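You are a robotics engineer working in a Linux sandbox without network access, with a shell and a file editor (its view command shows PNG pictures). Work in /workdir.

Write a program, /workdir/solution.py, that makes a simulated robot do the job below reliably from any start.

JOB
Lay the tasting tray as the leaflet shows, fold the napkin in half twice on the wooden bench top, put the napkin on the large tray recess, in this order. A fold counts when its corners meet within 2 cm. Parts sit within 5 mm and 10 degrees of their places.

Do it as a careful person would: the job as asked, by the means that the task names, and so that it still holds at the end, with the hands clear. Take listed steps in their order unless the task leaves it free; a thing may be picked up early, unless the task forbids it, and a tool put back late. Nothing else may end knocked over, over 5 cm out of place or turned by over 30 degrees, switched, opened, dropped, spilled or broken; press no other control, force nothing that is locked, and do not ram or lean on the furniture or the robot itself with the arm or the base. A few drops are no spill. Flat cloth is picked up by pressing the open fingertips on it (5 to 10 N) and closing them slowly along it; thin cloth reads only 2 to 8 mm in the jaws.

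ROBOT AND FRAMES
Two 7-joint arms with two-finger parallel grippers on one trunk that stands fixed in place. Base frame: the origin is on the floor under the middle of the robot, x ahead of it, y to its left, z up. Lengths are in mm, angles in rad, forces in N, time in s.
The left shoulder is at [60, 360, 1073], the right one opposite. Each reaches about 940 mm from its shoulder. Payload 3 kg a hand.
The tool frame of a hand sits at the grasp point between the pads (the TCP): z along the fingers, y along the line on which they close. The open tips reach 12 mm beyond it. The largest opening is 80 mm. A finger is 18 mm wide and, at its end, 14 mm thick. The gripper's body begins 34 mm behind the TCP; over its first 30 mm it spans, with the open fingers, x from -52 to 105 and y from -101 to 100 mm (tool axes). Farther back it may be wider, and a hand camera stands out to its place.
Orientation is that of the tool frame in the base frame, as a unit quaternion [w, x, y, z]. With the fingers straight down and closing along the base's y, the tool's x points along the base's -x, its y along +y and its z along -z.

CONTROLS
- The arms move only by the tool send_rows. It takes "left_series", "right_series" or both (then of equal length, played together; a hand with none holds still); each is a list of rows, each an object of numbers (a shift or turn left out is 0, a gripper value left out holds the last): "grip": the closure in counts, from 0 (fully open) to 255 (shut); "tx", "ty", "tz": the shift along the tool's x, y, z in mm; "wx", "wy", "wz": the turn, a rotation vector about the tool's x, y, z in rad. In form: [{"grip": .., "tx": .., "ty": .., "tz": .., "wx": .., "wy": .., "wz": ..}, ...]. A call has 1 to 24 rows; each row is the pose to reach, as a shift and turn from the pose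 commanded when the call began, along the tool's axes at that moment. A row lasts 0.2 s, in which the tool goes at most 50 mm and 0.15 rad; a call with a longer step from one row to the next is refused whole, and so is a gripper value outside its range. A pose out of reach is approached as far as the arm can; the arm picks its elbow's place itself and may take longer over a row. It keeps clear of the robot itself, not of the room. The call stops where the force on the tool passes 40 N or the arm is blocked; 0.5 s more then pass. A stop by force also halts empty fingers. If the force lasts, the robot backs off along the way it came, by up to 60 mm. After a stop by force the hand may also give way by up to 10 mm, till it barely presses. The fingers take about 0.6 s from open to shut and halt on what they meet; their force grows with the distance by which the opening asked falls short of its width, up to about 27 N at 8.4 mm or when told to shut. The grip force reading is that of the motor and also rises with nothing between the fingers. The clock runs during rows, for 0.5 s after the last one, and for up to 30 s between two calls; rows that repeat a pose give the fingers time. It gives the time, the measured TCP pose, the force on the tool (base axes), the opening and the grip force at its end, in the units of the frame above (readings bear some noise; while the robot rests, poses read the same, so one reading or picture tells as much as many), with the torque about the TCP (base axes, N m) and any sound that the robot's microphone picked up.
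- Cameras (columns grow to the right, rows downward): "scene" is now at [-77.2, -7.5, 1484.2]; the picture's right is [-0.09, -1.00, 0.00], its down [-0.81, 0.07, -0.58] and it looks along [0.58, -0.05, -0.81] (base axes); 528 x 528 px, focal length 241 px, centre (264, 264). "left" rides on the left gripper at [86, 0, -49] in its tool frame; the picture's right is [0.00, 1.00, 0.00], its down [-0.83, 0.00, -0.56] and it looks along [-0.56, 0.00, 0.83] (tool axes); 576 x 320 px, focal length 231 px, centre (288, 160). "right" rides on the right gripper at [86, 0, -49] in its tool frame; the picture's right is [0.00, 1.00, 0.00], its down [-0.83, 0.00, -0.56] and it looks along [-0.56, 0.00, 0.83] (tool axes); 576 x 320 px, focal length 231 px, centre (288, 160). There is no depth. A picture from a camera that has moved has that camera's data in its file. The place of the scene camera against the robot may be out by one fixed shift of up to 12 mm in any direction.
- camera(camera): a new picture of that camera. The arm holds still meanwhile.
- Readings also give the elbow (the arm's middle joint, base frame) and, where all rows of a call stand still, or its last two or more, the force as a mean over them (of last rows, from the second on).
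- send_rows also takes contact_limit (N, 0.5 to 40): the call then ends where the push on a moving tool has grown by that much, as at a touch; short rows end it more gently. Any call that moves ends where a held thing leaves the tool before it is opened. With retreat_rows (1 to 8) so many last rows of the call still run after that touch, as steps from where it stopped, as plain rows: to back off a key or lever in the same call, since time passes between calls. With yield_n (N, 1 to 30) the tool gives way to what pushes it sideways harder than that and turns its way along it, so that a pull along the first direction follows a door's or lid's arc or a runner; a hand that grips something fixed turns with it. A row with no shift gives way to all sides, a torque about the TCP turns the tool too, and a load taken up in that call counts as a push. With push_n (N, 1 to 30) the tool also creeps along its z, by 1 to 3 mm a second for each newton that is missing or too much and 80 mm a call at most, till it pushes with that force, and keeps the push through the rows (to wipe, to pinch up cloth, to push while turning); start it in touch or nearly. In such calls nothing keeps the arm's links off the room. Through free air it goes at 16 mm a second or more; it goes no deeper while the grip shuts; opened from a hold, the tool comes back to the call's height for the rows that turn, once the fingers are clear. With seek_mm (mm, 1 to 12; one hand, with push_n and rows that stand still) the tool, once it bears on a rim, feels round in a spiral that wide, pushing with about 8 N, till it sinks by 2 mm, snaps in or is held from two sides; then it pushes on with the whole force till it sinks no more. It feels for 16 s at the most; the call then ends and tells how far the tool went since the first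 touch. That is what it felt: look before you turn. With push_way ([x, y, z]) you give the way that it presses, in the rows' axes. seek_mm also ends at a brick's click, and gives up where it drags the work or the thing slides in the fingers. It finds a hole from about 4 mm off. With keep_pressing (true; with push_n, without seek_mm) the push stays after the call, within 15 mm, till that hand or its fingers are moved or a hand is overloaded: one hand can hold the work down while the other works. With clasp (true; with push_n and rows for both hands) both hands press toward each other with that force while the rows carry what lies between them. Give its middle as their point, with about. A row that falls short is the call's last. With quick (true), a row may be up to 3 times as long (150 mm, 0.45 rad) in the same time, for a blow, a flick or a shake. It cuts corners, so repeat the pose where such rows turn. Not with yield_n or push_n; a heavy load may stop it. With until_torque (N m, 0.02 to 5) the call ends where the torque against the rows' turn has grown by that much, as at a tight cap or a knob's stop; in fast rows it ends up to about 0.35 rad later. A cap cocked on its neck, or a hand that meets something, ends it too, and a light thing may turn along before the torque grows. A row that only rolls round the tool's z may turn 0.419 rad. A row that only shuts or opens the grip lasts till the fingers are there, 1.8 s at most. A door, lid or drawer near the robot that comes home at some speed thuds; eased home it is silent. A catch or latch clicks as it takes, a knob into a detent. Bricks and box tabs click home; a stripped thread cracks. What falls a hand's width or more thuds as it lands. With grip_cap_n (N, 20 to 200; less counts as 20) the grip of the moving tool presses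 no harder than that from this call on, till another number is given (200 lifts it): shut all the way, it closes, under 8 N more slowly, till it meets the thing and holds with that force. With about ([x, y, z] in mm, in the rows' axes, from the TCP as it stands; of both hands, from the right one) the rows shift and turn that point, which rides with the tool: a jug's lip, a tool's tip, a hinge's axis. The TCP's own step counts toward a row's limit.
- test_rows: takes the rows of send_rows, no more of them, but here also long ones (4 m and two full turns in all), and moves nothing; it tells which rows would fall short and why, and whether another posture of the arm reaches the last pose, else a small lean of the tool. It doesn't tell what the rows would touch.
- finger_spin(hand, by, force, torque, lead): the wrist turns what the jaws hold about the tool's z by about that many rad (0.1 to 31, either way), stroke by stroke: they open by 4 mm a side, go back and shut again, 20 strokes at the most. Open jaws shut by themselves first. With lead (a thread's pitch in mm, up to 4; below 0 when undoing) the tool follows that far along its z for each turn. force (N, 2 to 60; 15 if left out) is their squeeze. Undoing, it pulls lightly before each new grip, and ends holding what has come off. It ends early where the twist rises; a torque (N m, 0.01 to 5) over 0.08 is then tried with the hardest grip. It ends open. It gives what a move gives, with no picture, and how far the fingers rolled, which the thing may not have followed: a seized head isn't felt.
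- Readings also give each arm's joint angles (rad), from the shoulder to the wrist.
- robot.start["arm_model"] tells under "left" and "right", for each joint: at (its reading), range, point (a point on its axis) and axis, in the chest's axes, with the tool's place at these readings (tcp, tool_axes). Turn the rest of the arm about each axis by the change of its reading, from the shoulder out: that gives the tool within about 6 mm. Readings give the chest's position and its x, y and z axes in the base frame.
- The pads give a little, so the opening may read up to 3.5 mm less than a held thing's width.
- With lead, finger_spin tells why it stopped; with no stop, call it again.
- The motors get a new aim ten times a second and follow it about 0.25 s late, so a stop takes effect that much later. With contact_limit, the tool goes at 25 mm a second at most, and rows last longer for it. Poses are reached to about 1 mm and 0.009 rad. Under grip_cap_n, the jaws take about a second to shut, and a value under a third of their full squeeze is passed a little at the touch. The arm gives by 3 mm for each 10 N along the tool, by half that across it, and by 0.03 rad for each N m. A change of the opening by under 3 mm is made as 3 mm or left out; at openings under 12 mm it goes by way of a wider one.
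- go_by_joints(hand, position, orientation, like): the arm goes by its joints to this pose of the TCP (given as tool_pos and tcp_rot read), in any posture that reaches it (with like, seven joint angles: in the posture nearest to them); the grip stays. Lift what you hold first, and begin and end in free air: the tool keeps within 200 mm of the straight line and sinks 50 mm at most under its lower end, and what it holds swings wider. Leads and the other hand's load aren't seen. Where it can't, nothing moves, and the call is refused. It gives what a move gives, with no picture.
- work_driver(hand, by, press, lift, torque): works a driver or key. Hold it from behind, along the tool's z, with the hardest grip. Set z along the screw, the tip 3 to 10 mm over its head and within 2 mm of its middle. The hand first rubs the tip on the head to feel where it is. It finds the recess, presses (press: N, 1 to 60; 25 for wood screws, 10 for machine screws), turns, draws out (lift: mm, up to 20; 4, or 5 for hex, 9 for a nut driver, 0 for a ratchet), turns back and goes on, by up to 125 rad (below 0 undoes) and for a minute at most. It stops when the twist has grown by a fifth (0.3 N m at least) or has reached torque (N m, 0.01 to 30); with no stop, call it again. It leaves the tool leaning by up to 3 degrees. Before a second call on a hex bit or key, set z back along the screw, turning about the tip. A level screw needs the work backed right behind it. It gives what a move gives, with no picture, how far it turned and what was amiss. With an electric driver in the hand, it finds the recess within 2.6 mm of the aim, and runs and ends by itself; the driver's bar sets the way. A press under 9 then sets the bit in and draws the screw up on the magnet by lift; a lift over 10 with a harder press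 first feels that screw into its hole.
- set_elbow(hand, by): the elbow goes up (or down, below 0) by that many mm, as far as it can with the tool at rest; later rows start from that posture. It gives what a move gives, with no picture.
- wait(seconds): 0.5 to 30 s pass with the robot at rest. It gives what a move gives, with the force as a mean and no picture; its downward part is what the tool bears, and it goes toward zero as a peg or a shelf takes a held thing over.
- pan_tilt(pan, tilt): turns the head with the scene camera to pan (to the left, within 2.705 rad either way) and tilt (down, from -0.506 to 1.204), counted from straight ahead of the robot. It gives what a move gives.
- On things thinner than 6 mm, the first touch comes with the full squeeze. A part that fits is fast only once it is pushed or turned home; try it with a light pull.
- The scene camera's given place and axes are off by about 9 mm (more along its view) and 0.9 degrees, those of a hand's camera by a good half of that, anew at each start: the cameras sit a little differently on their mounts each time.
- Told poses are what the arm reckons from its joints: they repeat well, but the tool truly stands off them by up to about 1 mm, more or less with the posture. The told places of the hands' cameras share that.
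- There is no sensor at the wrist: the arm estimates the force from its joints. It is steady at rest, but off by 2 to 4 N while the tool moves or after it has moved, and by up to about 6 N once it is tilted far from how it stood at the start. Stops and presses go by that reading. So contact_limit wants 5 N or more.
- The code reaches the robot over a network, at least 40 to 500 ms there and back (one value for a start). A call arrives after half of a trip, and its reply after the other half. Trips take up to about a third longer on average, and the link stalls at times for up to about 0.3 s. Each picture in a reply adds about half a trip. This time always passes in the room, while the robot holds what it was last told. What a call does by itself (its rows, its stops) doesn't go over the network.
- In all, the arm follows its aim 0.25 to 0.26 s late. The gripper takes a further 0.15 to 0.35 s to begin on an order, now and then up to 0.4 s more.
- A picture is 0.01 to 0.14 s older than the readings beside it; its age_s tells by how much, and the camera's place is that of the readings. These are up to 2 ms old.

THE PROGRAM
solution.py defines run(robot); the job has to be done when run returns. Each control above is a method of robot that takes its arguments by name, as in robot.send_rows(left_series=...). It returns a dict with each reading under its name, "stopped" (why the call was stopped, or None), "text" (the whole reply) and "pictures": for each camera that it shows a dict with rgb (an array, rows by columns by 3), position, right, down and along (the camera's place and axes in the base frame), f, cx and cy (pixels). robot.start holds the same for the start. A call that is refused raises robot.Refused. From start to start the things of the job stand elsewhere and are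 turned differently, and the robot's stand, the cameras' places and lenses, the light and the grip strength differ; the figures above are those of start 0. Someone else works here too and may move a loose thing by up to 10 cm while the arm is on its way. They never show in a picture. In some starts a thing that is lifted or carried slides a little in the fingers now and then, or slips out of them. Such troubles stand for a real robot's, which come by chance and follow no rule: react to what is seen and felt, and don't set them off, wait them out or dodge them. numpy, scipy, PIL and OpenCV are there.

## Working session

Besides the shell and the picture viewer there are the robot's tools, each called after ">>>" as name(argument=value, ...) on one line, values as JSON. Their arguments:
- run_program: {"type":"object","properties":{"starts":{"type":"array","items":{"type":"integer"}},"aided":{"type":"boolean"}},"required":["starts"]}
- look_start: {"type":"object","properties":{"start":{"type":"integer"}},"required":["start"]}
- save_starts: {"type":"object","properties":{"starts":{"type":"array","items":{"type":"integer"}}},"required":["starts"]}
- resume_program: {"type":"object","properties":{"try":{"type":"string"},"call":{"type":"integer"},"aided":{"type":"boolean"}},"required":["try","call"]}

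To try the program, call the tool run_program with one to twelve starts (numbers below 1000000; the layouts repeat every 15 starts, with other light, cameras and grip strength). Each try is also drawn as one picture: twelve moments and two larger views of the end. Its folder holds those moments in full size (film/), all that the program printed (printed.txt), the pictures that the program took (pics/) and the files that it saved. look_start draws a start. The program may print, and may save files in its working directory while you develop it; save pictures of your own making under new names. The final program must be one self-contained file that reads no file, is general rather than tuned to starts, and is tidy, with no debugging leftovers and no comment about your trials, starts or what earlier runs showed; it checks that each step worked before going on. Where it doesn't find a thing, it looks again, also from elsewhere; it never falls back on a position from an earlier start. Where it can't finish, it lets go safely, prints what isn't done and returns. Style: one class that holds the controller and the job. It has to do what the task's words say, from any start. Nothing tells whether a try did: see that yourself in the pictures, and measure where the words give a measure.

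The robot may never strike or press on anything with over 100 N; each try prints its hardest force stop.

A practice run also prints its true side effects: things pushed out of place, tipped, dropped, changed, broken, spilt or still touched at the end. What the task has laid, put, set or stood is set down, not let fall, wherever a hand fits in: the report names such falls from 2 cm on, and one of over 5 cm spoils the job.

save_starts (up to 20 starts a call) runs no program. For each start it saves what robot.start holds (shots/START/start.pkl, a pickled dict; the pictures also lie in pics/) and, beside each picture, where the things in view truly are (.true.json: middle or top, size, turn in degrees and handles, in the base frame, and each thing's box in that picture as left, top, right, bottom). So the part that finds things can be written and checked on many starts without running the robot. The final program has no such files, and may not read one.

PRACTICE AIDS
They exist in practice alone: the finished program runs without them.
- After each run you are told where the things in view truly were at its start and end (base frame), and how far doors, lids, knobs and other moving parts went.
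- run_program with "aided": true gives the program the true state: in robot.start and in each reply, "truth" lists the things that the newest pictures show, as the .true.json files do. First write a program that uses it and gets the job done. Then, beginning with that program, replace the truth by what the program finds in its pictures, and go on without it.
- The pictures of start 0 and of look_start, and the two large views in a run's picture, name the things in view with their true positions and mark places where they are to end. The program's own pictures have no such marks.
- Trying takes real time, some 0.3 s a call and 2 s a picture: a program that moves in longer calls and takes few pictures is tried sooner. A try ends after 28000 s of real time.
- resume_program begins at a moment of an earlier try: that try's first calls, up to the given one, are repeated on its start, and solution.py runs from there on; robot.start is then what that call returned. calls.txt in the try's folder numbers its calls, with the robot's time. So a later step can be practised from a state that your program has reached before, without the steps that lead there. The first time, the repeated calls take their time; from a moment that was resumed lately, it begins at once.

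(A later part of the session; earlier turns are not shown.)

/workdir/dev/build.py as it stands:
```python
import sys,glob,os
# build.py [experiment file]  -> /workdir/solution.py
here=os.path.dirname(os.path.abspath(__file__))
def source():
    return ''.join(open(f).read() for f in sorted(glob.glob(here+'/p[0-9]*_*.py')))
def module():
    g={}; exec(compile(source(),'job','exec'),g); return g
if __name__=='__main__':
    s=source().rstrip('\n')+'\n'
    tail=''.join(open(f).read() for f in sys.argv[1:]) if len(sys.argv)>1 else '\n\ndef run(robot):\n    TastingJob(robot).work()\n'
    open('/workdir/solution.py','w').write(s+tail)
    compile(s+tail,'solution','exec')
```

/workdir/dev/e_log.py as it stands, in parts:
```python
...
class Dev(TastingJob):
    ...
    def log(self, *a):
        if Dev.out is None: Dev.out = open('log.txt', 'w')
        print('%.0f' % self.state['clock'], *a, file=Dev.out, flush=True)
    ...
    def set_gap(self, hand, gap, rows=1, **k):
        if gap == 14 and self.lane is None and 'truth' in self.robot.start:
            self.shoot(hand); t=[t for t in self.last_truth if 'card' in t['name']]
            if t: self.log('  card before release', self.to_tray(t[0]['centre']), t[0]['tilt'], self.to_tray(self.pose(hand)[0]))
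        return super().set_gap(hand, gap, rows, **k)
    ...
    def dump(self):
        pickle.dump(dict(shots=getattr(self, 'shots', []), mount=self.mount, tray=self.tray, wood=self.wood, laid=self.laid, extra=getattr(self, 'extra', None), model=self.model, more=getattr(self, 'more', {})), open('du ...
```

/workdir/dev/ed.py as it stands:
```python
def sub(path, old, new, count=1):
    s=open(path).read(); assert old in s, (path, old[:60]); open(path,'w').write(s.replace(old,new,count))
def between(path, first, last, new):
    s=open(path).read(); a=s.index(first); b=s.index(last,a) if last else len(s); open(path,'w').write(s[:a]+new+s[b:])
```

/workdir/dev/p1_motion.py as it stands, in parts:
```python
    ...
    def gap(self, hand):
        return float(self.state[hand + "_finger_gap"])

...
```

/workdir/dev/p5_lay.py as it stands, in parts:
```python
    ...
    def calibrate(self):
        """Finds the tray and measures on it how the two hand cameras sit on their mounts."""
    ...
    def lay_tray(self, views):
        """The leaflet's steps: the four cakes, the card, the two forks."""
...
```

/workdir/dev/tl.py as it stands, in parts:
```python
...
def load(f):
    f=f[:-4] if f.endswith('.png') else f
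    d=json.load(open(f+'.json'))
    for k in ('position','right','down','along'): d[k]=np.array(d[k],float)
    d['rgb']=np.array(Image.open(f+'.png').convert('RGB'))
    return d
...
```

View /tmp/a.png

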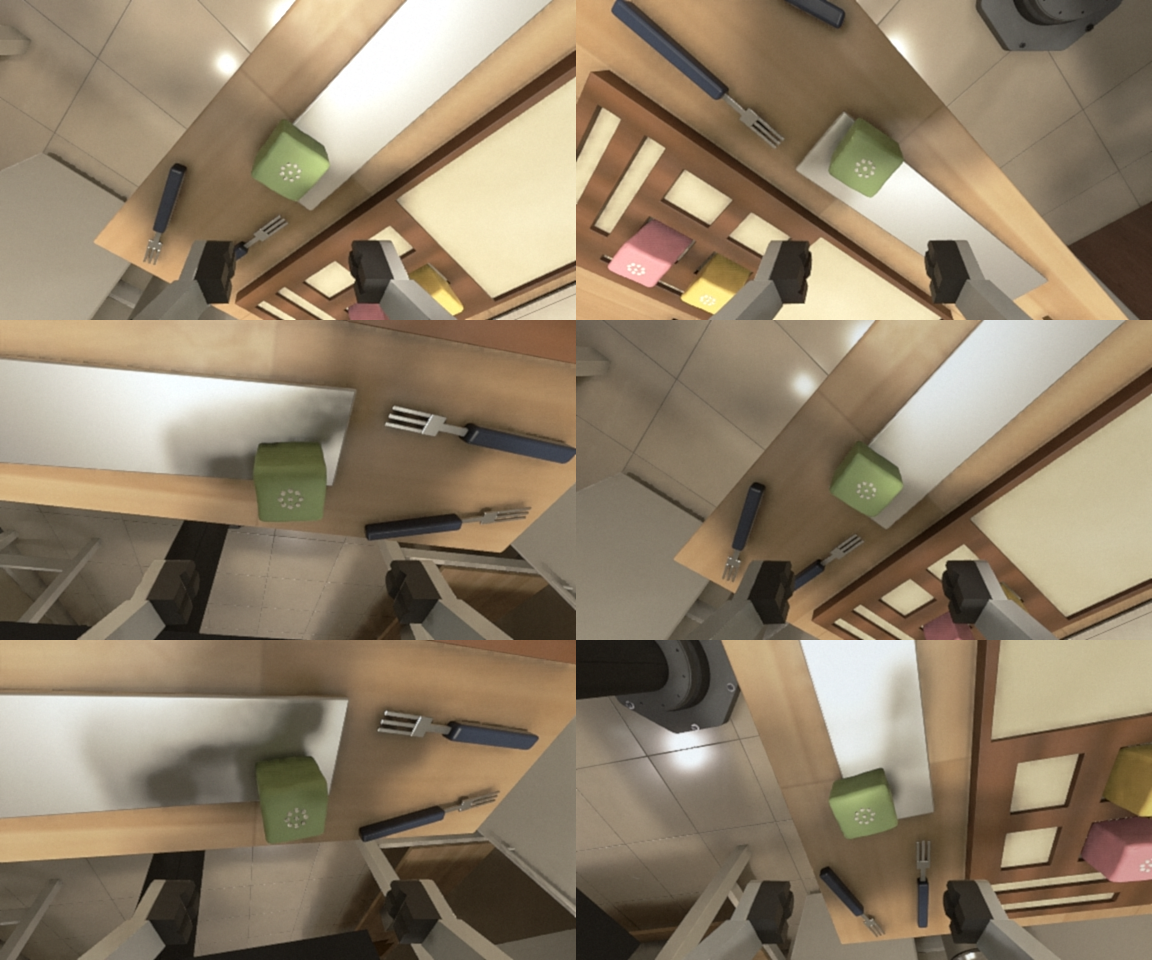

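```bash
cd /workdir/dev; grep -n "def " p5_lay.py; sed -n '/def inspect/,/def route/p' p5_lay.py | head -60; sed -n '/def pick/,/^    def [a-z_]*(.*/p' p5_lay.py
```

```text
3:    def calibrate(self):
47:    def free_hollows(self):
50:    def move_tray(self, tray):
58:    def track_tray(self, view):
66:    def refind_tray(self, hand="right"):
82:    def tray_has_moved(self):
89:    def nearer_hand(self, point):
92:    def note_parts(self, view):
105:    def is_laid(self, part):
108:    def search_for(self, slot):
133:    def spot_part(self, view, part):
148:    def inspect(self, slot):
186:    def surface_points(self, part):
191:    def obstacles(self, without=None, rim=True):
200:    def holds(self, part):
216:    def tool_for(place, rot, hold):
226:    def seat(self, slot):
234:    def leaning_card(self, lean, shift):
241:    def goals(self, slot, relay):
259:    def reaches(self, hand, place, rot, lift):
266:    def plan_move(self, slot, hand, relay):
301:        def posture(pose, lift):
318:    def holding(self, hand, part):
322:    def between_fingers(self, rot):
326:    def pick(self, slot, hand, plan):
360:    def held_part(self, hand, part, hold):
366:    def relief(self, without):
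372:        def indices(points):
381:    def underside(self, part, hold):
393:    def turning(self, hand, place, rot):
403:    def route(self, slot, hand, hold, place, rot):
410:        def leg(start, end, rots):
417:        def within_reach(way):
433:        def cost(way):
441:    def carry(self, slot, hand, hold, place, rot):
454:    def fork_hold(self, view, part, hold):
464:    def overlap(self, view, part):
471:    def put_down(self, slot, hand, plan, relay):
477:        def target(lift):
522:    def work_foot_in(self, hand, place, rot, upright, pressing):
540:    def put_aside(self, slot, hand, plan):
546:    def look_at_seat(self, place, pitch, distance):
553:    def measure_seated(self, slot, views):
564:    def check_seated(self, slot):
574:    def check_tray(self):
582:    def let_go(self, hand):
592:    def draw_card_clear(self):
626:    def stand_card_up(self, turn):
631:        def station(along, lift, roll):
655:    def lay(self, slot):
689:    def lay_tray(self, views):
    def inspect(self, slot):
        """Measures a loose part from close by, from two sides."""
        for _ in range(4):
            if slot not in self.loose:
                self.search_for(slot)
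            part = self.loose[slot]
            hand, kind = self.nearer_hand(part.place), part.kind
            self.take_turn(hand)
            if part.kind == "card":
                angles = [(self.heading(part.rot[:, 0]) + yaw, 5) for yaw in (-25, 25, 0)]
            elif part.kind == "fallen card":
                angles = [(self.heading(part.rot[:, 0]) + yaw, -8) for yaw in (-75, 75, -40, 40)]
                angles += [(yaw, 0) for yaw in (-25, 25, 0)]
            else:
                angles = ((-45, -8), (45, -8), (-100, -5), (100, -5), (0, -25))
            sightings, looks = [], 0
            for yaw, pitch in angles:
                view = self.look_at(hand, part.place, 182, yaw, pitch, (0, 12, 24))
                looks += view is not None
                seen = None if view is None else self.spot_part(view, part)
                if seen is not None:
                    same = seen.kind == part.kind and np.linalg.norm(seen.place - part.place) < 12
                    sightings = (sightings if same else []) + [(seen, view)]
                    part = self.loose[slot] = max(sightings, key=lambda sighting: sighting[0].support)[0]
                if sum(seen.support > 0.65 for seen, _ in sightings) >= 2 or (looks >= 3 and not sightings) or part.kind != kind:
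                    break
            views = [view for _, view in sorted(sightings, key=lambda sighting: -sighting[0].support)]
            if len(views) >= 2:
                self.loose[slot] = self.fit_part(part, views[:2], self.LYING_SLACK[part.kind], frame=part.rot)
                return self.loose[slot]
            if not views:
                self.search_for(slot)
        if slot in self.loose and views:
            return self.loose[slot]
        raise self.Trouble(f"the {slot} could not be measured")

    # ------------------------------------------------------------------ planning a grasp

    def surface_points(self, part):
        half = np.array(self.SHAPES[part.kind][0]) - (0.7 if part.kind == "cake" else 0)
        axes = [np.linspace(-h, h, 2 + int(h / 2.5)) for h in half]
        return part.place + np.array(list(itertools.product(*axes))) @ part.rot.T

    def obstacles(self, without=None, rim=True):
        """Points on all that a hand must keep clear of: the other parts, the leaflet and the tray's rim."""
        parts = [part for slot, part in {**self.loose, **self.laid}.items() if slot != without]
        fixed = [(135 + 0.55 * z, y, z) for z in range(0, 260, 20) for y in range(-150, 451, 20)]
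        if rim:
            fixed += [(x, y, 5.0) for x in (-106, 106) for y in range(-210, 211, 6)]
            fixed += [(x, y, 5.0) for y in (-209, 209) for x in range(-108, 109, 6)]
        return np.concatenate([self.from_tray(fixed)] + [self.surface_points(part) for part in parts])

    def holds(self, part):
        """The ways to hold a part, as (cost, TCP in the part's frame, tool orientation in the part's frame)."""
        if part.kind == "cake":
            options = [(0.25 * z, (0, 0, 6 + z), yaw, pitch) for z in (0, 4, 8, 12) for yaw in (0, 90, 180, 270)
                       for pitch in (0, 8, 16, 24, -8, -16, -24)]
        elif part.kind == "fork":
            options = [(0.05 * abs(x - 26) + yaw / 90, (x, 0, 9.5), yaw, pitch) for x in (33, 29, 27.5, 26, 24.5, 23, 16, 8, 0)
                       for yaw in (0, 180) for pitch in (0, 8, -8)]
    def pick(self, slot, hand, plan):
        """Takes hold of a part; tells whether it was still there and is now in the fingers."""
        part = self.loose[slot]
        place, rot = plan.pick
        up = self.between_fingers(rot)
        self.take_turn(hand)
        self.set_gap(hand, 80)
        if not self.travel(hand, place + 70 * up, rot):
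            return False
        view = self.shoot(hand)
        if part.kind != "card":
            seen = self.fit_part(part, [view], self.LYING_SLACK[part.kind] * [1, 1, 0.1, 0.1, 0.1, 1], (4, 2))
            if (seen.support < 0.4 and not seen.pearls) or np.linalg.norm(seen.place - part.place) > 3.5:
                return False
            place = place + (seen.place - part.place) / 2
        self.follow({hand: [(place + 50 * up, rot, plan.gap), (place + 45 * up, rot, plan.gap)]})
        self.settle(hand, place + 45 * up, rot)
        # A fallen card's foot stands out so little that a fingertip has to rest on the paper beside it.
        deeper = 6.0 * (part.kind == "fallen card")
        if (not self.line(hand, place - deeper * up, rot, step=2.5, contact_limit=8)
                and self.pose(hand)[0][2] > place[2] + 4.5 + deeper / 2):
            self.line(hand, place + 70 * up, rot)
            return False
        self.set_gap(hand, 0, grip_cap_n=20)
        self.call("wait", seconds=0.5)
        if not self.holding(hand, part):
            self.set_gap(hand, plan.gap)
            self.line(hand, place + 70 * up, rot)
            return False
        here, frame = self.pose(hand)
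        if not deeper:
            plan.hold = (plan.hold[0] + plan.hold[1] @ (frame.T @ (here - place) * [1, 0, 1]), plan.hold[1])
        return True

    def held_part(self, hand, part, hold):
```

```bash
cd /workdir/runs/072_start66; awk '$2>160 && $2<310' calls.txt | cut -c1-170 | head -70; head -3 calls.txt
```

```text
93 162.6 s go_by_joints
94 163.4 s send_rows
95 163.5 s camera
96 164.3 s send_rows
97 166.9 s go_by_joints
98 167.7 s send_rows
99 167.8 s camera
100 170.7 s send_rows
101 171.5 s send_rows
102 175.8 s go_by_joints
103 176.6 s send_rows
104 176.6 s camera
105 177.7 s send_rows
106 178.4 s send_rows
107 179.2 s send_rows
108 180.0 s send_rows
109 184.2 s send_rows
110 185.8 s send_rows
111 186.9 s wait
112 188.1 s send_rows
113 189.1 s send_rows
114 189.9 s send_rows
115 195.9 s go_by_joints
116 196.7 s send_rows
117 196.8 s camera
118 197.7 s send_rows
119 200.3 s go_by_joints
120 201.1 s send_rows
121 201.2 s camera
122 203.8 s send_rows
123 204.6 s send_rows
124 208.5 s go_by_joints
125 209.5 s send_rows
126 209.6 s camera
127 210.6 s send_rows
128 211.4 s send_rows
129 212.2 s send_rows
130 212.9 s send_rows
131 217.3 s send_rows
132 219.0 s send_rows
133 220.1 s wait
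134 221.2 s send_rows
135 222.2 s send_rows
136 223.2 s send_rows
137 228.9 s go_by_joints
138 229.8 s send_rows
139 229.9 s camera
140 230.8 s send_rows
141 233.4 s go_by_joints
142 234.2 s send_rows
143 234.2 s camera
144 235.2 s send_rows
145 239.1 s go_by_joints
146 239.8 s send_rows
147 239.9 s camera
148 240.8 s send_rows
149 246.0 s go_by_joints
150 246.8 s send_rows
151 246.8 s camera
152 249.4 s send_rows
153 250.2 s send_rows
154 253.7 s go_by_joints
155 254.6 s send_rows
156 254.7 s camera
157 255.8 s send_rows
158 262.3 s go_by_joints
159 263.1 s send_rows
160 263.1 s camera
161 264.0 s send_rows
162 266.6 s go_by_joints
1 2.0 s go_by_joints
2 4.0 s send_rows
3 4.1 s camera
```

```bash
cd /workdir/dev; sed -n 318,325p p5_lay.py; grep -n "def set_gap" -A16 p1_motion.py; cd ../runs; grep -h "pick \(lemon\|rasp\|pist\|choc\)" */log.txt | awk '{print $5}' | sort | uniq -c; grep "pick \(lemon\|rasp\|pist\|choc\).*False" */log.txt | cut -c1-150 | tail -30; grep -h "pick \(lemon\|rasp\|pist\|choc\).*True" */log.txt | awk '{print $(NF-1), $NF}' | sort -n | awk '{a[NR]=$0} END{for(i=1;i<=12;i++)print a[i]; print "..."; print a[int(NR/2)]; print a[NR]}'; ls 072_start66; grep -il "broken" */*.txt | head
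```

```text
    def holding(self, hand, part):
        gap = self.gap(hand)
        return gap > 0.3 and abs(gap - self.WIDTH[part.kind] + 1) < 4.5 and self.state[hand + "_grasp_force"] > 5

    def between_fingers(self, rot):
        """The steepest way up that runs between the fingers."""
        return self.unit(self.UP - rot[2, 1] * rot[:, 1])

144:    def set_gap(self, hand, gap, rows=1, **options):
145-        gaps = np.linspace(self.gap(hand), gap, rows + 1)[1:]
146-        return self.call("send_rows", **{hand + "_series": [{"grip": self.counts(g)} for g in gaps]}, **options)
147-
148-    def jump(self, hand, place, rot, seed=None):
149-        """A move by the joints through free air, into the posture with the elbow up."""
150-        place = np.asarray(place, float)
151-        angles = self.posture(hand, place, rot, seed)
152-        if angles is None:
153-            return False
154-        x, y, z, w = Rotation.from_matrix(rot).as_quat().tolist()
155-        try:
156-            return self.call("go_by_joints", hand=hand, position=place.tolist(), orientation=[w, x, y, z],
157-                             like=angles.tolist())
158-        except self.robot.Refused:
159-            return False
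160-
     29 False
    615 True
006_start1/log.txt:452 pick chocolate right False cost 0.0 [ 0.  0. 11.] pitch 0 lean 0 gap 49.1 0.0
006_start1/log.txt:470 pick chocolate right False cost 1.7 [ 0.  0. 15.] pitch 0 lean 0 gap 79.9 0.1
006_start1/log.txt:631 pick chocolate right False cost 3.6 [ 0.  0. 15.] pitch 0 lean 0 gap 79.9 0.1
007_start0/log.txt:155 pick chocolate right False cost 0.0 [ 0.  0. 11.] pitch 0 lean 0 gap 49.0 0.1
007_start0/log.txt:185 pick chocolate right False cost 0.1 [ 0.  0. 11.] pitch 0 lean 0 gap 49.0 0.0
007_start0/log.txt:377 pick chocolate right False cost 0.0 [ 0.  0. 11.] pitch 0 lean 0 gap 79.9 0.0
008_start0/log.txt:154 pick chocolate right False cost 1.0 [0. 0. 6.] pitch 8 lean 0 gap 79.9 0.1
008_start5/log.txt:217 pick pistachio right False cost 3.0 [0. 0. 6.] pitch -24 lean 0 gap 79.9 0.2
009_start5/log.txt:117 pick raspberry right False cost 0.0 [0. 0. 6.] pitch 0 lean 0 gap 64.0 0.0
009_start5/log.txt:246 pick pistachio right False cost 3.0 [0. 0. 6.] pitch -24 lean 0 gap 79.9 0.1
009_start5/log.txt:270 pick pistachio right False cost 3.5 [0. 0. 6.] pitch -16 lean 0 gap 79.9 0.0
020_start0/log.txt:149 pick chocolate right False cost 1.0 [0. 0. 6.] pitch 8 lean 0 gap 79.9 0.0
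020_start0/log.txt:163 pick chocolate right False cost 1.0 [0. 0. 6.] pitch 8 lean 0 gap 79.9 0.0
032_start0/log.txt:237 pick chocolate right False cost 0.0 [0. 0. 6.] pitch 0 lean 0 gap 63.2 0.1
032_start8/log.txt:181 pick raspberry right False cost 0.0 [0. 0. 6.] pitch 0 lean 0 gap 80.1 0.1
032_start8/log.txt:198 pick raspberry right False cost 0.0 [0. 0. 6.] pitch 0 lean 0 gap 80.1 0.0
032_start8/log.txt:216 pick raspberry right False cost 0.0 [0. 0. 6.] pitch 0 lean 0 gap 80.1 0.0
032_start8/log.txt:233 pick raspberry right False cost 0.0 [0. 0. 6.] pitch 0 lean 0 gap 80.1 0.1
032_start8/log.txt:250 pick raspberry right False cost 0.0 [0. 0. 6.] pitch 0 lean 0 gap 80.1 0.0
032_start8/log.txt:268 pick raspberry right False cost 0.0 [0. 0. 6.] pitch 0 lean 0 gap 80.1 0.1
054_start21/log.txt:188 pick chocolate left False cost 8.5 [0. 0. 6.] pitch -16 lean 0 gap 80.0 0.1
072_start66/log.txt:189 pick pistachio right False cost 0.0 [0. 0. 6.] pitch 0 lean 0 gap 63.2 0.1
072_start66/log.txt:222 pick pistachio right False cost 0.0 [0. 0. 6.] pitch 0 lean 0 gap 64.0 0.1
072_start66/log.txt:255 pick pistachio right False cost 0.0 [0. 0. 6.] pitch 0 lean 0 gap 80.0 0.0
072_start66/log.txt:380 pick pistachio right False cost 0.0 [0. 0. 6.] pitch 0 lean 0 gap 80.0 0.1
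072_start66/log.txt:410 pick pistachio right False cost 0.0 [0. 0. 6.] pitch 0 lean 0 gap 64.0 0.1
072_start66/log.txt:430 pick pistachio right False cost 0.0 [0. 0. 6.] pitch 0 lean 0 gap 80.0 0.1
072_start66/log.txt:451 pick pistachio right False cost 0.0 [0. 0. 6.] pitch 0 lean 0 gap 80.0 0.0
072_start66/log.txt:472 pick pistachio right False cost 1.0 [0. 0. 6.] pitch 8 lean 0 gap 80.0 0.0
36.8 19.8
37.2 21.6
37.6 17.5
37.7 18.5
37.8 17.5
38.0 17.3
38.0 21.2
38.1 16.4
38.1 17.0
38.1 18.3
38.2 16.7
38.2 17.0
...
39.4 16.9
40.9 18.3
calls.txt
dump.pkl
film
film.png
log.txt
pics
printed.txt
solution.py
```

```bash
cd /workdir/dev; python3 - <<'E'
import pickle, numpy as np
from PIL import Image
D=pickle.load(open('/workdir/runs/072_start66/dump.pkl','rb'))
for i in range(22,48):
    s=D['shots'][i]
    t=[t for t in s['truth'] if 'petit' in t['name'] and t['centre'][1]<-200 and (t['centre'][0]<700 or i>37)]
    print(i,'%.0f'%s['clock'],[{k:v for k,v in x.items() if k not in('box','name')} for x in t][:1])
crops=[]
for i,(cx,cy) in zip([23,25,26,28,33,37],[(290,160),(290,160),(290,160),(290,160),(290,160),(290,160)]):
    im=D['shots'][i]['pic']['rgb'][cy-70:cy+70,cx-70:cx+70]
    crops.append(np.array(Image.fromarray(im.astype(np.uint8)).resize((420,420),Image.LANCZOS)))
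Image.fromarray(np.vstack([np.hstack(crops[:3]),np.hstack(crops[3:])])).save('/tmp/a.png')
E
```

```text
22 154 [{'centre': [621.0, -229.0, 763.0], 'size': [42.0, 42.0, 34.0], 'yaw': -170.0, 'tilt': 0, 'foot_top_z': [746.0, 780.0]}]
23 163 [{'centre': [621.0, -229.0, 763.0], 'size': [42.0, 42.0, 34.0], 'yaw': -170.0, 'tilt': 0, 'foot_top_z': [746.0, 780.0]}]
24 168 [{'centre': [621.0, -229.0, 763.0], 'size': [42.0, 42.0, 34.0], 'yaw': -170.0, 'tilt': 0, 'foot_top_z': [746.0, 780.0]}]
25 177 [{'centre': [621.0, -229.0, 763.0], 'size': [42.0, 42.0, 34.0], 'yaw': -170.0, 'tilt': 0, 'foot_top_z': [746.0, 780.0]}]
26 197 [{'centre': [621.0, -228.0, 763.0], 'size': [42.0, 42.0, 34.0], 'yaw': -171.0, 'tilt': 0, 'foot_top_z': [746.0, 780.0]}]
27 201 [{'centre': [621.0, -228.0, 763.0], 'size': [42.0, 42.0, 34.0], 'yaw': -171.0, 'tilt': 0, 'foot_top_z': [746.0, 780.0]}]
28 210 [{'centre': [621.0, -228.0, 763.0], 'size': [42.0, 42.0, 34.0], 'yaw': -171.0, 'tilt': 0, 'foot_top_z': [746.0, 780.0]}]
29 230 [{'centre': [621.0, -223.0, 763.0], 'size': [42.0, 42.0, 34.0], 'yaw': -172.0, 'tilt': 0, 'foot_top_z': [746.0, 780.0]}]
30 234 [{'centre': [621.0, -223.0, 763.0], 'size': [42.0, 42.0, 34.0], 'yaw': -172.0, 'tilt': 0, 'foot_top_z': [746.0, 780.0]}]
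31 240 [{'centre': [621.0, -223.0, 763.0], 'size': [42.0, 42.0, 34.0], 'yaw': -172.0, 'tilt': 0, 'foot_top_z': [746.0, 780.0]}]
32 247 [{'centre': [621.0, -223.0, 763.0], 'size': [42.0, 42.0, 34.0], 'yaw': -172.0, 'tilt': 0, 'foot_top_z': [746.0, 780.0]}]
33 255 [{'centre': [621.0, -223.0, 763.0], 'size': [42.0, 42.0, 34.0], 'yaw': -172.0, 'tilt': 0, 'foot_top_z': [746.0, 780.0]}]
34 263 [{'centre': [621.0, -223.0, 763.0], 'size': [42.0, 42.0, 34.0], 'yaw': -172.0, 'tilt': 0, 'foot_top_z': [746.0, 780.0]}]
35 267 [{'centre': [621.0, -223.0, 763.0], 'size': [42.0, 42.0, 34.0], 'yaw': -172.0, 'tilt': 0, 'foot_top_z': [746.0, 780.0]}]
36 273 [{'centre': [621.0, -223.0, 763.0], 'size': [42.0, 42.0, 34.0], 'yaw': -172.0, 'tilt': 0, 'foot_top_z': [746.0, 780.0]}]
37 284 [{'centre': [621.0, -223.0, 763.0], 'size': [42.0, 42.0, 34.0], 'yaw': -172.0, 'tilt': 0, 'foot_top_z': [746.0, 780.0]}]
38 302 [{'centre': [830.0, -237.0, 766.0], 'size': [42.0, 43.0, 35.0], 'yaw': 90.0, 'tilt': 0, 'foot_top_z': [749.0, 784.0]}]
39 310 [{'centre': [830.0, -237.0, 766.0], 'size': [42.0, 43.0, 35.0], 'yaw': 90.0, 'tilt': 0, 'foot_top_z': [749.0, 784.0]}]
40 312 [{'centre': [830.0, -237.0, 766.0], 'size': [42.0, 43.0, 35.0], 'yaw': 90.0, 'tilt': 0, 'foot_top_z': [749.0, 784.0]}]
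41 315 [{'centre': [830.0, -237.0, 766.0], 'size': [42.0, 43.0, 35.0], 'yaw': 90.0, 'tilt': 0, 'foot_top_z': [749.0, 784.0]}]
42 321 [{'centre': [830.0, -237.0, 766.0], 'size': [42.0, 43.0, 35.0], 'yaw': 90.0, 'tilt': 0, 'foot_top_z': [749.0, 784.0]}]
43 331 [{'centre': [830.0, -237.0, 766.0], 'size': [42.0, 43.0, 35.0], 'yaw': 90.0, 'tilt': 0, 'foot_top_z': [749.0, 784.0]}]
44 347 [{'centre': [830.0, -237.0, 766.0], 'size': [42.0, 43.0, 35.0], 'yaw': 90.0, 'tilt': 0, 'foot_top_z': [749.0, 784.0]}]
45 347 [{'centre': [830.0, -237.0, 766.0], 'size': [42.0, 43.0, 35.0], 'yaw': 90.0, 'tilt': 0, 'foot_top_z': [749.0, 784.0]}]
46 360 [{'centre': [830.0, -237.0, 766.0], 'size': [42.0, 43.0, 35.0], 'yaw': 90.0, 'tilt': 0, 'foot_top_z': [749.0, 784.0]}]
47 363 [{'centre': [830.0, -237.0, 766.0], 'size': [42.0, 43.0, 35.0], 'yaw': 90.0, 'tilt': 0, 'foot_top_z': [749.0, 784.0]}]
```

View /tmp/a.png

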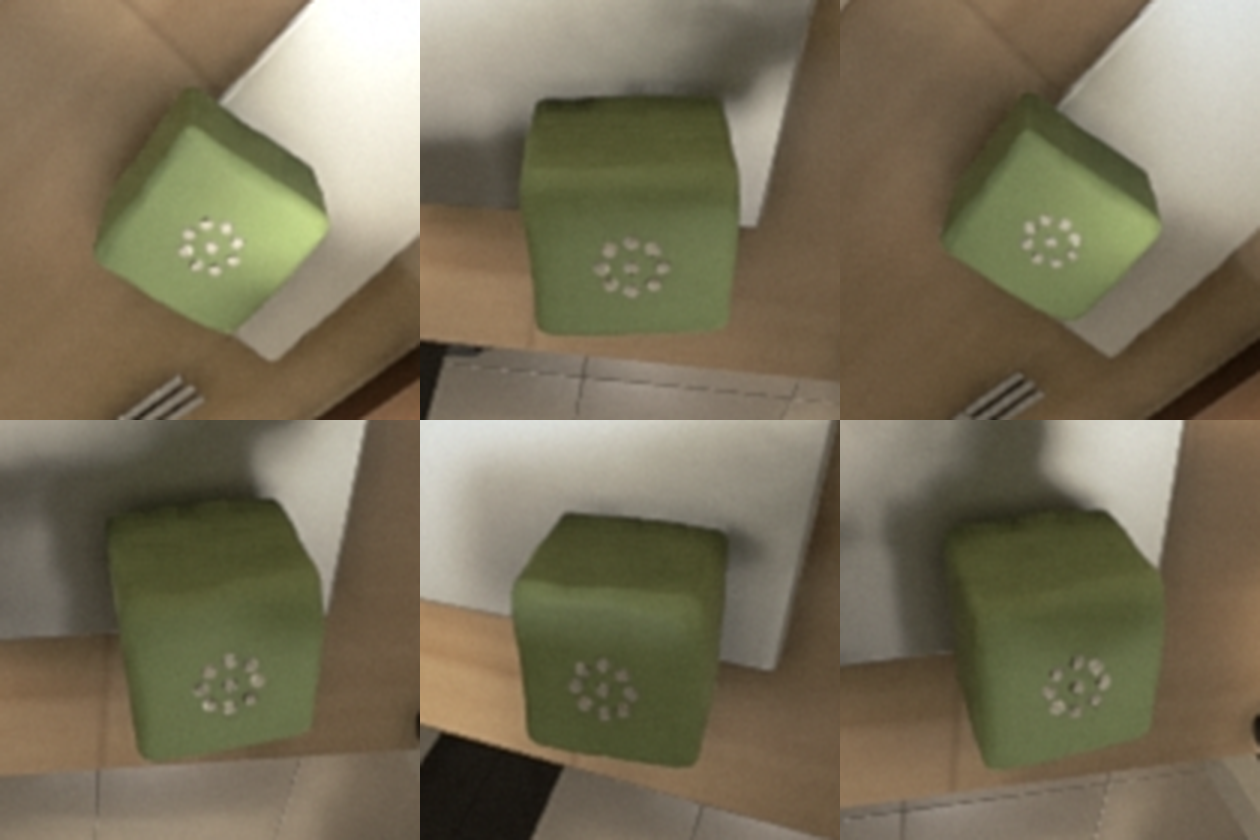

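```bash
cd /workdir; cd runs; grep "pick \(lemon\|rasp\|pist\|choc\).*True" */log.txt | awk '{split($1,a,"/"); print a[1], $3, $(NF-1), $NF}' | sort -k4 -n | tail -42; grep -n "grip_cap_n\|WIDTH" ../dev/p*.py; grep -n "def counts" -A4 ../dev/p1_motion.py
```

```text
010_start6 raspberry 38.8 19.5
039_start8 lemon 39.5 19.5
053_start6 chocolate 38.8 19.5
053_start6 raspberry 38.8 19.5
055_start8 lemon 39.5 19.5
010_start13 chocolate 39.8 19.7
020_start8 raspberry 39.8 19.7
053_start6 lemon 39.0 19.7
057_start33 pistachio 39.4 19.7
010_start6 lemon 38.9 19.8
042_start8 raspberry 39.8 19.8
052_start8 raspberry 39.2 19.8
055_start8 raspberry 39.8 19.8
063_start48 raspberry 38.9 19.8
072_start62 lemon 39.2 19.8
072_start66 pistachio 36.8 19.8
018_start8 pistachio 39.5 19.9
018_start8 raspberry 39.2 19.9
018_start8 raspberry 39.8 19.9
054_start25 chocolate 38.9 19.9
064_start16 chocolate 39.8 20.0
020_start8 pistachio 39.5 20.1
020_start8 raspberry 38.9 20.1
039_start8 raspberry 39.8 20.1
052_start8 raspberry 38.9 20.1
053_start13 chocolate 39.4 20.1
054_start17 lemon 39.4 20.1
056_start8 raspberry 39.8 20.2
042_start8 lemon 39.5 20.3
063_start48 chocolate 39.8 20.3
072_start62 chocolate 40.0 20.3
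032_start8 lemon 39.5 20.4
054_start17 chocolate 39.8 20.4
064_start13 chocolate 39.4 20.4
056_start8 lemon 39.5 20.6
063_start48 pistachio 39.2 20.6
056_start8 raspberry 38.9 21.0
054_start27 chocolate 38.9 21.1
055_start8 raspberry 38.9 21.2
072_start66 raspberry 38.0 21.2
072_start66 lemon 38.4 21.6
072_start66 pistachio 37.2 21.6
../dev/p5_lay.py:220:    WIDTH = {"cake": 41.5, "fork": 11.5, "card": 1.2, "fallen card": 12.0}
../dev/p5_lay.py:272:        width = self.WIDTH[part.kind]
../dev/p5_lay.py:320:        return gap > 0.3 and abs(gap - self.WIDTH[part.kind] + 1) < 4.5 and self.state[hand + "_grasp_force"] > 5
../dev/p5_lay.py:349:        self.set_gap(hand, 0, grip_cap_n=20)
../dev/p5_lay.py:383:        hand = [(x, y, high[2]) for low, high in self.hand_boxes(self.WIDTH[part.kind])
../dev/p5_lay.py:496:            if not relay and self.clearance(*target(0), self.WIDTH[part.kind], self.obstacles(slot, rim=False)) < -2:
../dev/p7_fold.py:515:            self.set_gap(hand, 80, grip_cap_n=200)
86:    def counts(gap):
87-        return float(np.clip(255 * (1 - gap / 80), 0, 255))
88-
89-    def elbow_drift(self, hand):
90-        """Along straight moves the elbow drifts to the side, where it may meet the trunk."""
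```

```bash
cd /workdir/dev; sed -n 441,521p p5_lay.py; sed -n 100,147p p1_motion.py
```

```text
    def carry(self, slot, hand, hold, place, rot):
        """Carries a held part to a pose of the tool, close over what is under it so that it cannot fall far."""
        part, (here, frame) = self.loose[slot], self.pose(hand)
        way = self.route(slot, hand, hold, place, rot)
        heights = ndimage.maximum_filter1d([spot[2] for spot, _ in way[:-1]] + [max(place[2], way[-1][0][2])], 5)
        poses = [(np.r_[spot[:2], height], turned) for (spot, turned), height in zip(way, heights)]
        poses = [((here + poses[0][0]) / 2, frame)] + poses[:-1:2] + poses[-1:]
        for first in range(0, len(poses), 10):
            leg = poses[first:first + 10]
            arrived = self.follow({hand: leg}, step=30) or (not self.state["stopped"] and self.line(hand, *leg[-1], step=10))
            if not arrived or not self.holding(hand, part):
                raise self.Trouble(f"the {part.name} did not get to its place in the fingers")

    def fork_hold(self, view, part, hold):
        """How a fork lies in the fingers by the hand's own picture, as it may have slid along them."""
        place, frame = view.tool
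        held = self.held_part(view.hand, part, hold)
        fits = [self.fit_part(Record(**{**vars(held), "place": held.place + shift * held.rot[:, 0]}), [view],
                              np.array([8, 0.3, 0.5, 0.2, 1, 0.3]), (4, 2), held.rot) for shift in range(-36, 37, 9)]
        fit = max(fits, key=lambda fit: self.overlap(view, fit))
        slide = (fit.place - held.place) @ held.rot[:, 0]
        return hold if abs(slide) < 3 or fit.support < 0.5 else (hold[0] - [slide, 0, 0], hold[1])

    def overlap(self, view, part):
        """How well a part's shape covers the pixels of its colour."""
        mask = np.zeros(view.clear.shape, np.float32)
        pixels = self.project(view, part.place + self.hull_points(part.kind) @ part.rot.T)
        cv2.fillConvexPoly(mask, cv2.convexHull(np.round(pixels).astype(np.int32)), 1.0)
        return float(np.sum(mask * view.clear * (self.likeness(view, part.name) - 0.4)))

    def put_down(self, slot, hand, plan, relay):
        """Carries a held part to its goal, sets it down there and lets go."""
        part = self.loose[slot]
        turned = self.turn("z", self.tray[3]).T @ plan.goal[1]
        hover = self.HEADROOM[part.kind] + (5 if part.kind != "card" else 10)

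        def target(lift):
            if plan.lean:
                place, rot = self.leaning_card(plan.lean, 2.0)
            else:
                place = plan.goal[0] if relay else self.seat(slot).place
                rot = self.turn("z", self.tray[3]) @ turned
            return self.tool_for(place + lift * rot[:, 2], rot, plan.hold)

        self.carry(slot, hand, plan.hold, *target(hover))
        for _ in range(3):
            view = self.shoot(hand)
            if not self.holding(hand, part):
                raise self.Trouble(f"the {part.name} slipped out of the fingers")
            if not self.track_tray(view) and not relay and self.tray_has_moved():
                self.carry(slot, hand, plan.hold, *target(hover))
                view = self.shoot(hand)
                self.track_tray(view)
            if part.kind == "fork":
                plan.hold = self.fork_hold(view, part, plan.hold)
            if not relay and self.clearance(*target(0), self.WIDTH[part.kind], self.obstacles(slot, rim=False)) < -2:
                return self.put_aside(slot, hand, plan)
            self.settle(hand, *target(hover), within=0.4)
            pressing = self.line(hand, *target(1.0 if part.kind == "fork" else -0.5), step=1.3, contact_limit=7)
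            here, frame = self.pose(hand)
            upright = self.held_part(hand, part, plan.hold).rot[:, 2]
            early = (here - target(0)[0]) @ upright - (3.0 if plan.lean else 0.0)
            if early < 5.5 or part.kind == "fork":
                break
            # It touched down too soon: it has slid out along the fingers.
            plan.hold = (plan.hold[0] + (early + 1) * plan.hold[1][:, 2] / plan.hold[1][2, 2], plan.hold[1])
            hover = 9
            self.line(hand, here + hover * upright, frame, step=4)
        if plan.lean:
            self.work_foot_in(hand, *target(0), upright, pressing)
        self.set_gap(hand, self.RELEASE_GAP[part.kind])
        here, frame = self.pose(hand)
        self.loose[slot] = self.held_part(hand, part, plan.hold)
        if plan.lean:
            self.loose[slot] = self.seat(slot)
            here = self.tool_for(self.seat(slot).place, self.seat(slot).rot, plan.hold)[0]
            self.line(hand, here, frame, step=3)
        self.line(hand, here + 35 * self.UP, frame, step=8)
        self.line(hand, here + 60 * self.UP, frame)
        return not relay

            legs = {hand: (np.asarray(pose[0], float) - last[hand][0],
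                           Rotation.from_matrix(last[hand][1].T @ pose[1]).as_rotvec())
                    for hand, pose in zip(paths, poses)}
            count = 1 + int(max(max(np.linalg.norm(d) / step, np.linalg.norm(w) / swing) for d, w in legs.values()))
            for hand, pose in zip(paths, poses):
                (place, rot), (shift, spin) = last[hand], legs[hand]
                trail[hand] += [(place + shift * t, rot @ cv2.Rodrigues(spin * t)[0], *pose[2:])
                                for t in np.arange(1, count + 1) / count]
                last[hand] = (np.asarray(pose[0], float), pose[1])
        total = len(next(iter(trail.values())))
        for batch in np.array_split(np.arange(total), -(-total // 22)):
            series = {}
            for hand in paths:
                if not options and self.elbow_drift(hand) > 0.35:
                    self.call("set_elbow", hand=hand, by=150)
                place, rot = self.pose(hand)
                rows = []
                for index in batch:
                    there, frame, *gap = trail[hand][index]
                    values = np.r_[rot.T @ (there - place), Rotation.from_matrix(rot.T @ frame).as_rotvec()]
                    rows.append(dict(zip(("tx", "ty", "tz", "wx", "wy", "wz"), values.tolist())))
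                    if gap:
                        rows[-1]["grip"] = self.counts(gap[0])
                series[hand + "_series"] = rows
            if not self.call("send_rows", **series, **options):
                return False
            for hand in paths:
                (place, rot), (there, frame, *_) = self.pose(hand), trail[hand][batch[-1]]
                if np.linalg.norm(there - place) > 10 or Rotation.from_matrix(rot.T @ frame).magnitude() > 0.1:
                    return False
        return True

    def line(self, hand, place, rot=None, **options):
        """A straight move; tells whether it ran to its end."""
        return self.follow({hand: [(place, self.pose(hand)[1] if rot is None else rot)]}, **options)

    def settle(self, hand, place, rot, within=0.5):
        """Takes out what is left of the error after a move."""
        for _ in range(3):
            here, frame = self.pose(hand)
            if np.linalg.norm(place - here) < within and Rotation.from_matrix(frame.T @ rot).magnitude() < 0.007:
                return
            self.line(hand, place, rot, step=10)

    def set_gap(self, hand, gap, rows=1, **options):
        gaps = np.linspace(self.gap(hand), gap, rows + 1)[1:]
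        return self.call("send_rows", **{hand + "_series": [{"grip": self.counts(g)} for g in gaps]}, **options)
```

```bash
cd /workdir/dev; cp p5_lay.py old15_p5.txt; python3 - <<'E'
from ed import sub
sub('p5_lay.py','        self.set_gap(hand, 0, grip_cap_n=20)\n','        self.set_gap(hand, self.GRIP_GAP.get(part.kind, 0), grip_cap_n=20)\n')
sub('p5_lay.py','    WIDTH = {"cake": 41.5, "fork": 11.5, "card": 1.2, "fallen card": 12.0}\n','    WIDTH = {"cake": 41.5, "fork": 11.5, "card": 1.2, "fallen card": 12.0}\n    # The jaws shut on all parts but the cakes, which are soft and would be squashed.\n    GRIP_GAP = {"cake": 38.5}\n')
E
cat > e_g.py <<'E'


class G(Dev):
    n = 0
    def pick(self, slot, hand, plan):
        if slot not in self.CAKES: raise KeyboardInterrupt
        self.GRIP_GAP = {"cake": (40, 38, 39, 37)[self.n % 4]}
        self.log('ASK', self.GRIP_GAP)
        ok = super().pick(slot, hand, plan); self.n += ok
        return ok
    def holding(self, hand, part):
        r = super().holding(hand, part); self.log('  HOLD', self.GRIP_GAP['cake'], self.gap(hand), self.state[hand + '_grasp_force'], r); return r
    def inspect(self, slot):
        if slot not in self.CAKES or self.state['clock'] > 300: raise KeyboardInterrupt
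        return super().inspect(slot)


def run(robot):
    j = G(robot)
    try:
        j.lay_tray(j.calibrate())
    except BaseException:
        j.log(traceback.format_exc()[-200:])
E
python3 build.py e_log.py e_g.py; grep "MARK\|NOTE" ../runs/072_start62/log.txt | cut -c1-130 | tail -75
```

```text
508 MARK LAID
523 MARK spread [345.  20.]
611 MARK tips [ 83. -27.] open 83 c0 [-1 -2] z1 c2 [101   4] z1
665 MARK hem [[75, 152], [66, -112]] 226,158,13 211,-130,8 24,-139,2 34,174,1
752 MARK middles [[161, 122], [170, -122]] 2,152,3 13,-161,5 226,-156,1 210,143,2
807 MARK folded 311 True 320x158 fill 0.96 [10 21] 30,163,4 27,-149,5 43,-162,2 29,153,1
807 MARK flaws [ 8.8  1.2 22.4] False
807 MARK hem [[72, 132], [71, -129]] 30,163,4 27,-149,5 43,-162,2 29,153,1
896 MARK middles [[152, 135], [159, -125]] 198,159,7 226,-149,3 2,-159,1 -6,155,-2
957 MARK folded 311 True 323x159 fill 0.95 [11 23] 45,167,3 29,-147,1 28,-158,2 26,154,1
957 MARK flaws [11.8 -3.2 27.8] False
957 MARK hem [[67, 133], [69, -125]] 45,167,3 29,-147,1 28,-158,2 26,154,1
1026 MARK middles [[157, 126], [160, -132]] -1,155,5 2,-157,3 227,-162,4 208,145,2
1089 MARK folded 311 False 336x168 fill 0.91 [22 46] 25,170,5 9,-143,3 48,-167,9 24,148,1
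1089 MARK flaws [25.3  9.7 49.9] False
1089 MARK hem [[63, 122], [49, -123]] 25,170,5 9,-143,3 48,-167,9 24,148,1
1165 MARK middles None 222,163,7 220,-127,2 239,-140,1 51,3,1
1165 MARK hem None 222,163,7 220,-127,2 239,-140,1 51,3,1
1165 MARK spread [105.  49.]
1248 MARK tips [ 123. -119.] open 88 c2 [-2 -2] z2 c0 [ 5 64] z4
1250 NOTE a hand was stopped on its way to the napkin
1266 MARK spread [185. -20.]
1369 MARK tips [ 128. -108.] open 112 c3 [25 40] z6 c0 [117  34] z4
1371 NOTE a hand was stopped on its way to the napkin
1387 MARK spread [ 195. -123.]
1493 MARK tips [145. -35.] open 88 c2 [-2  1] z1 c0 [105  36] z1
```

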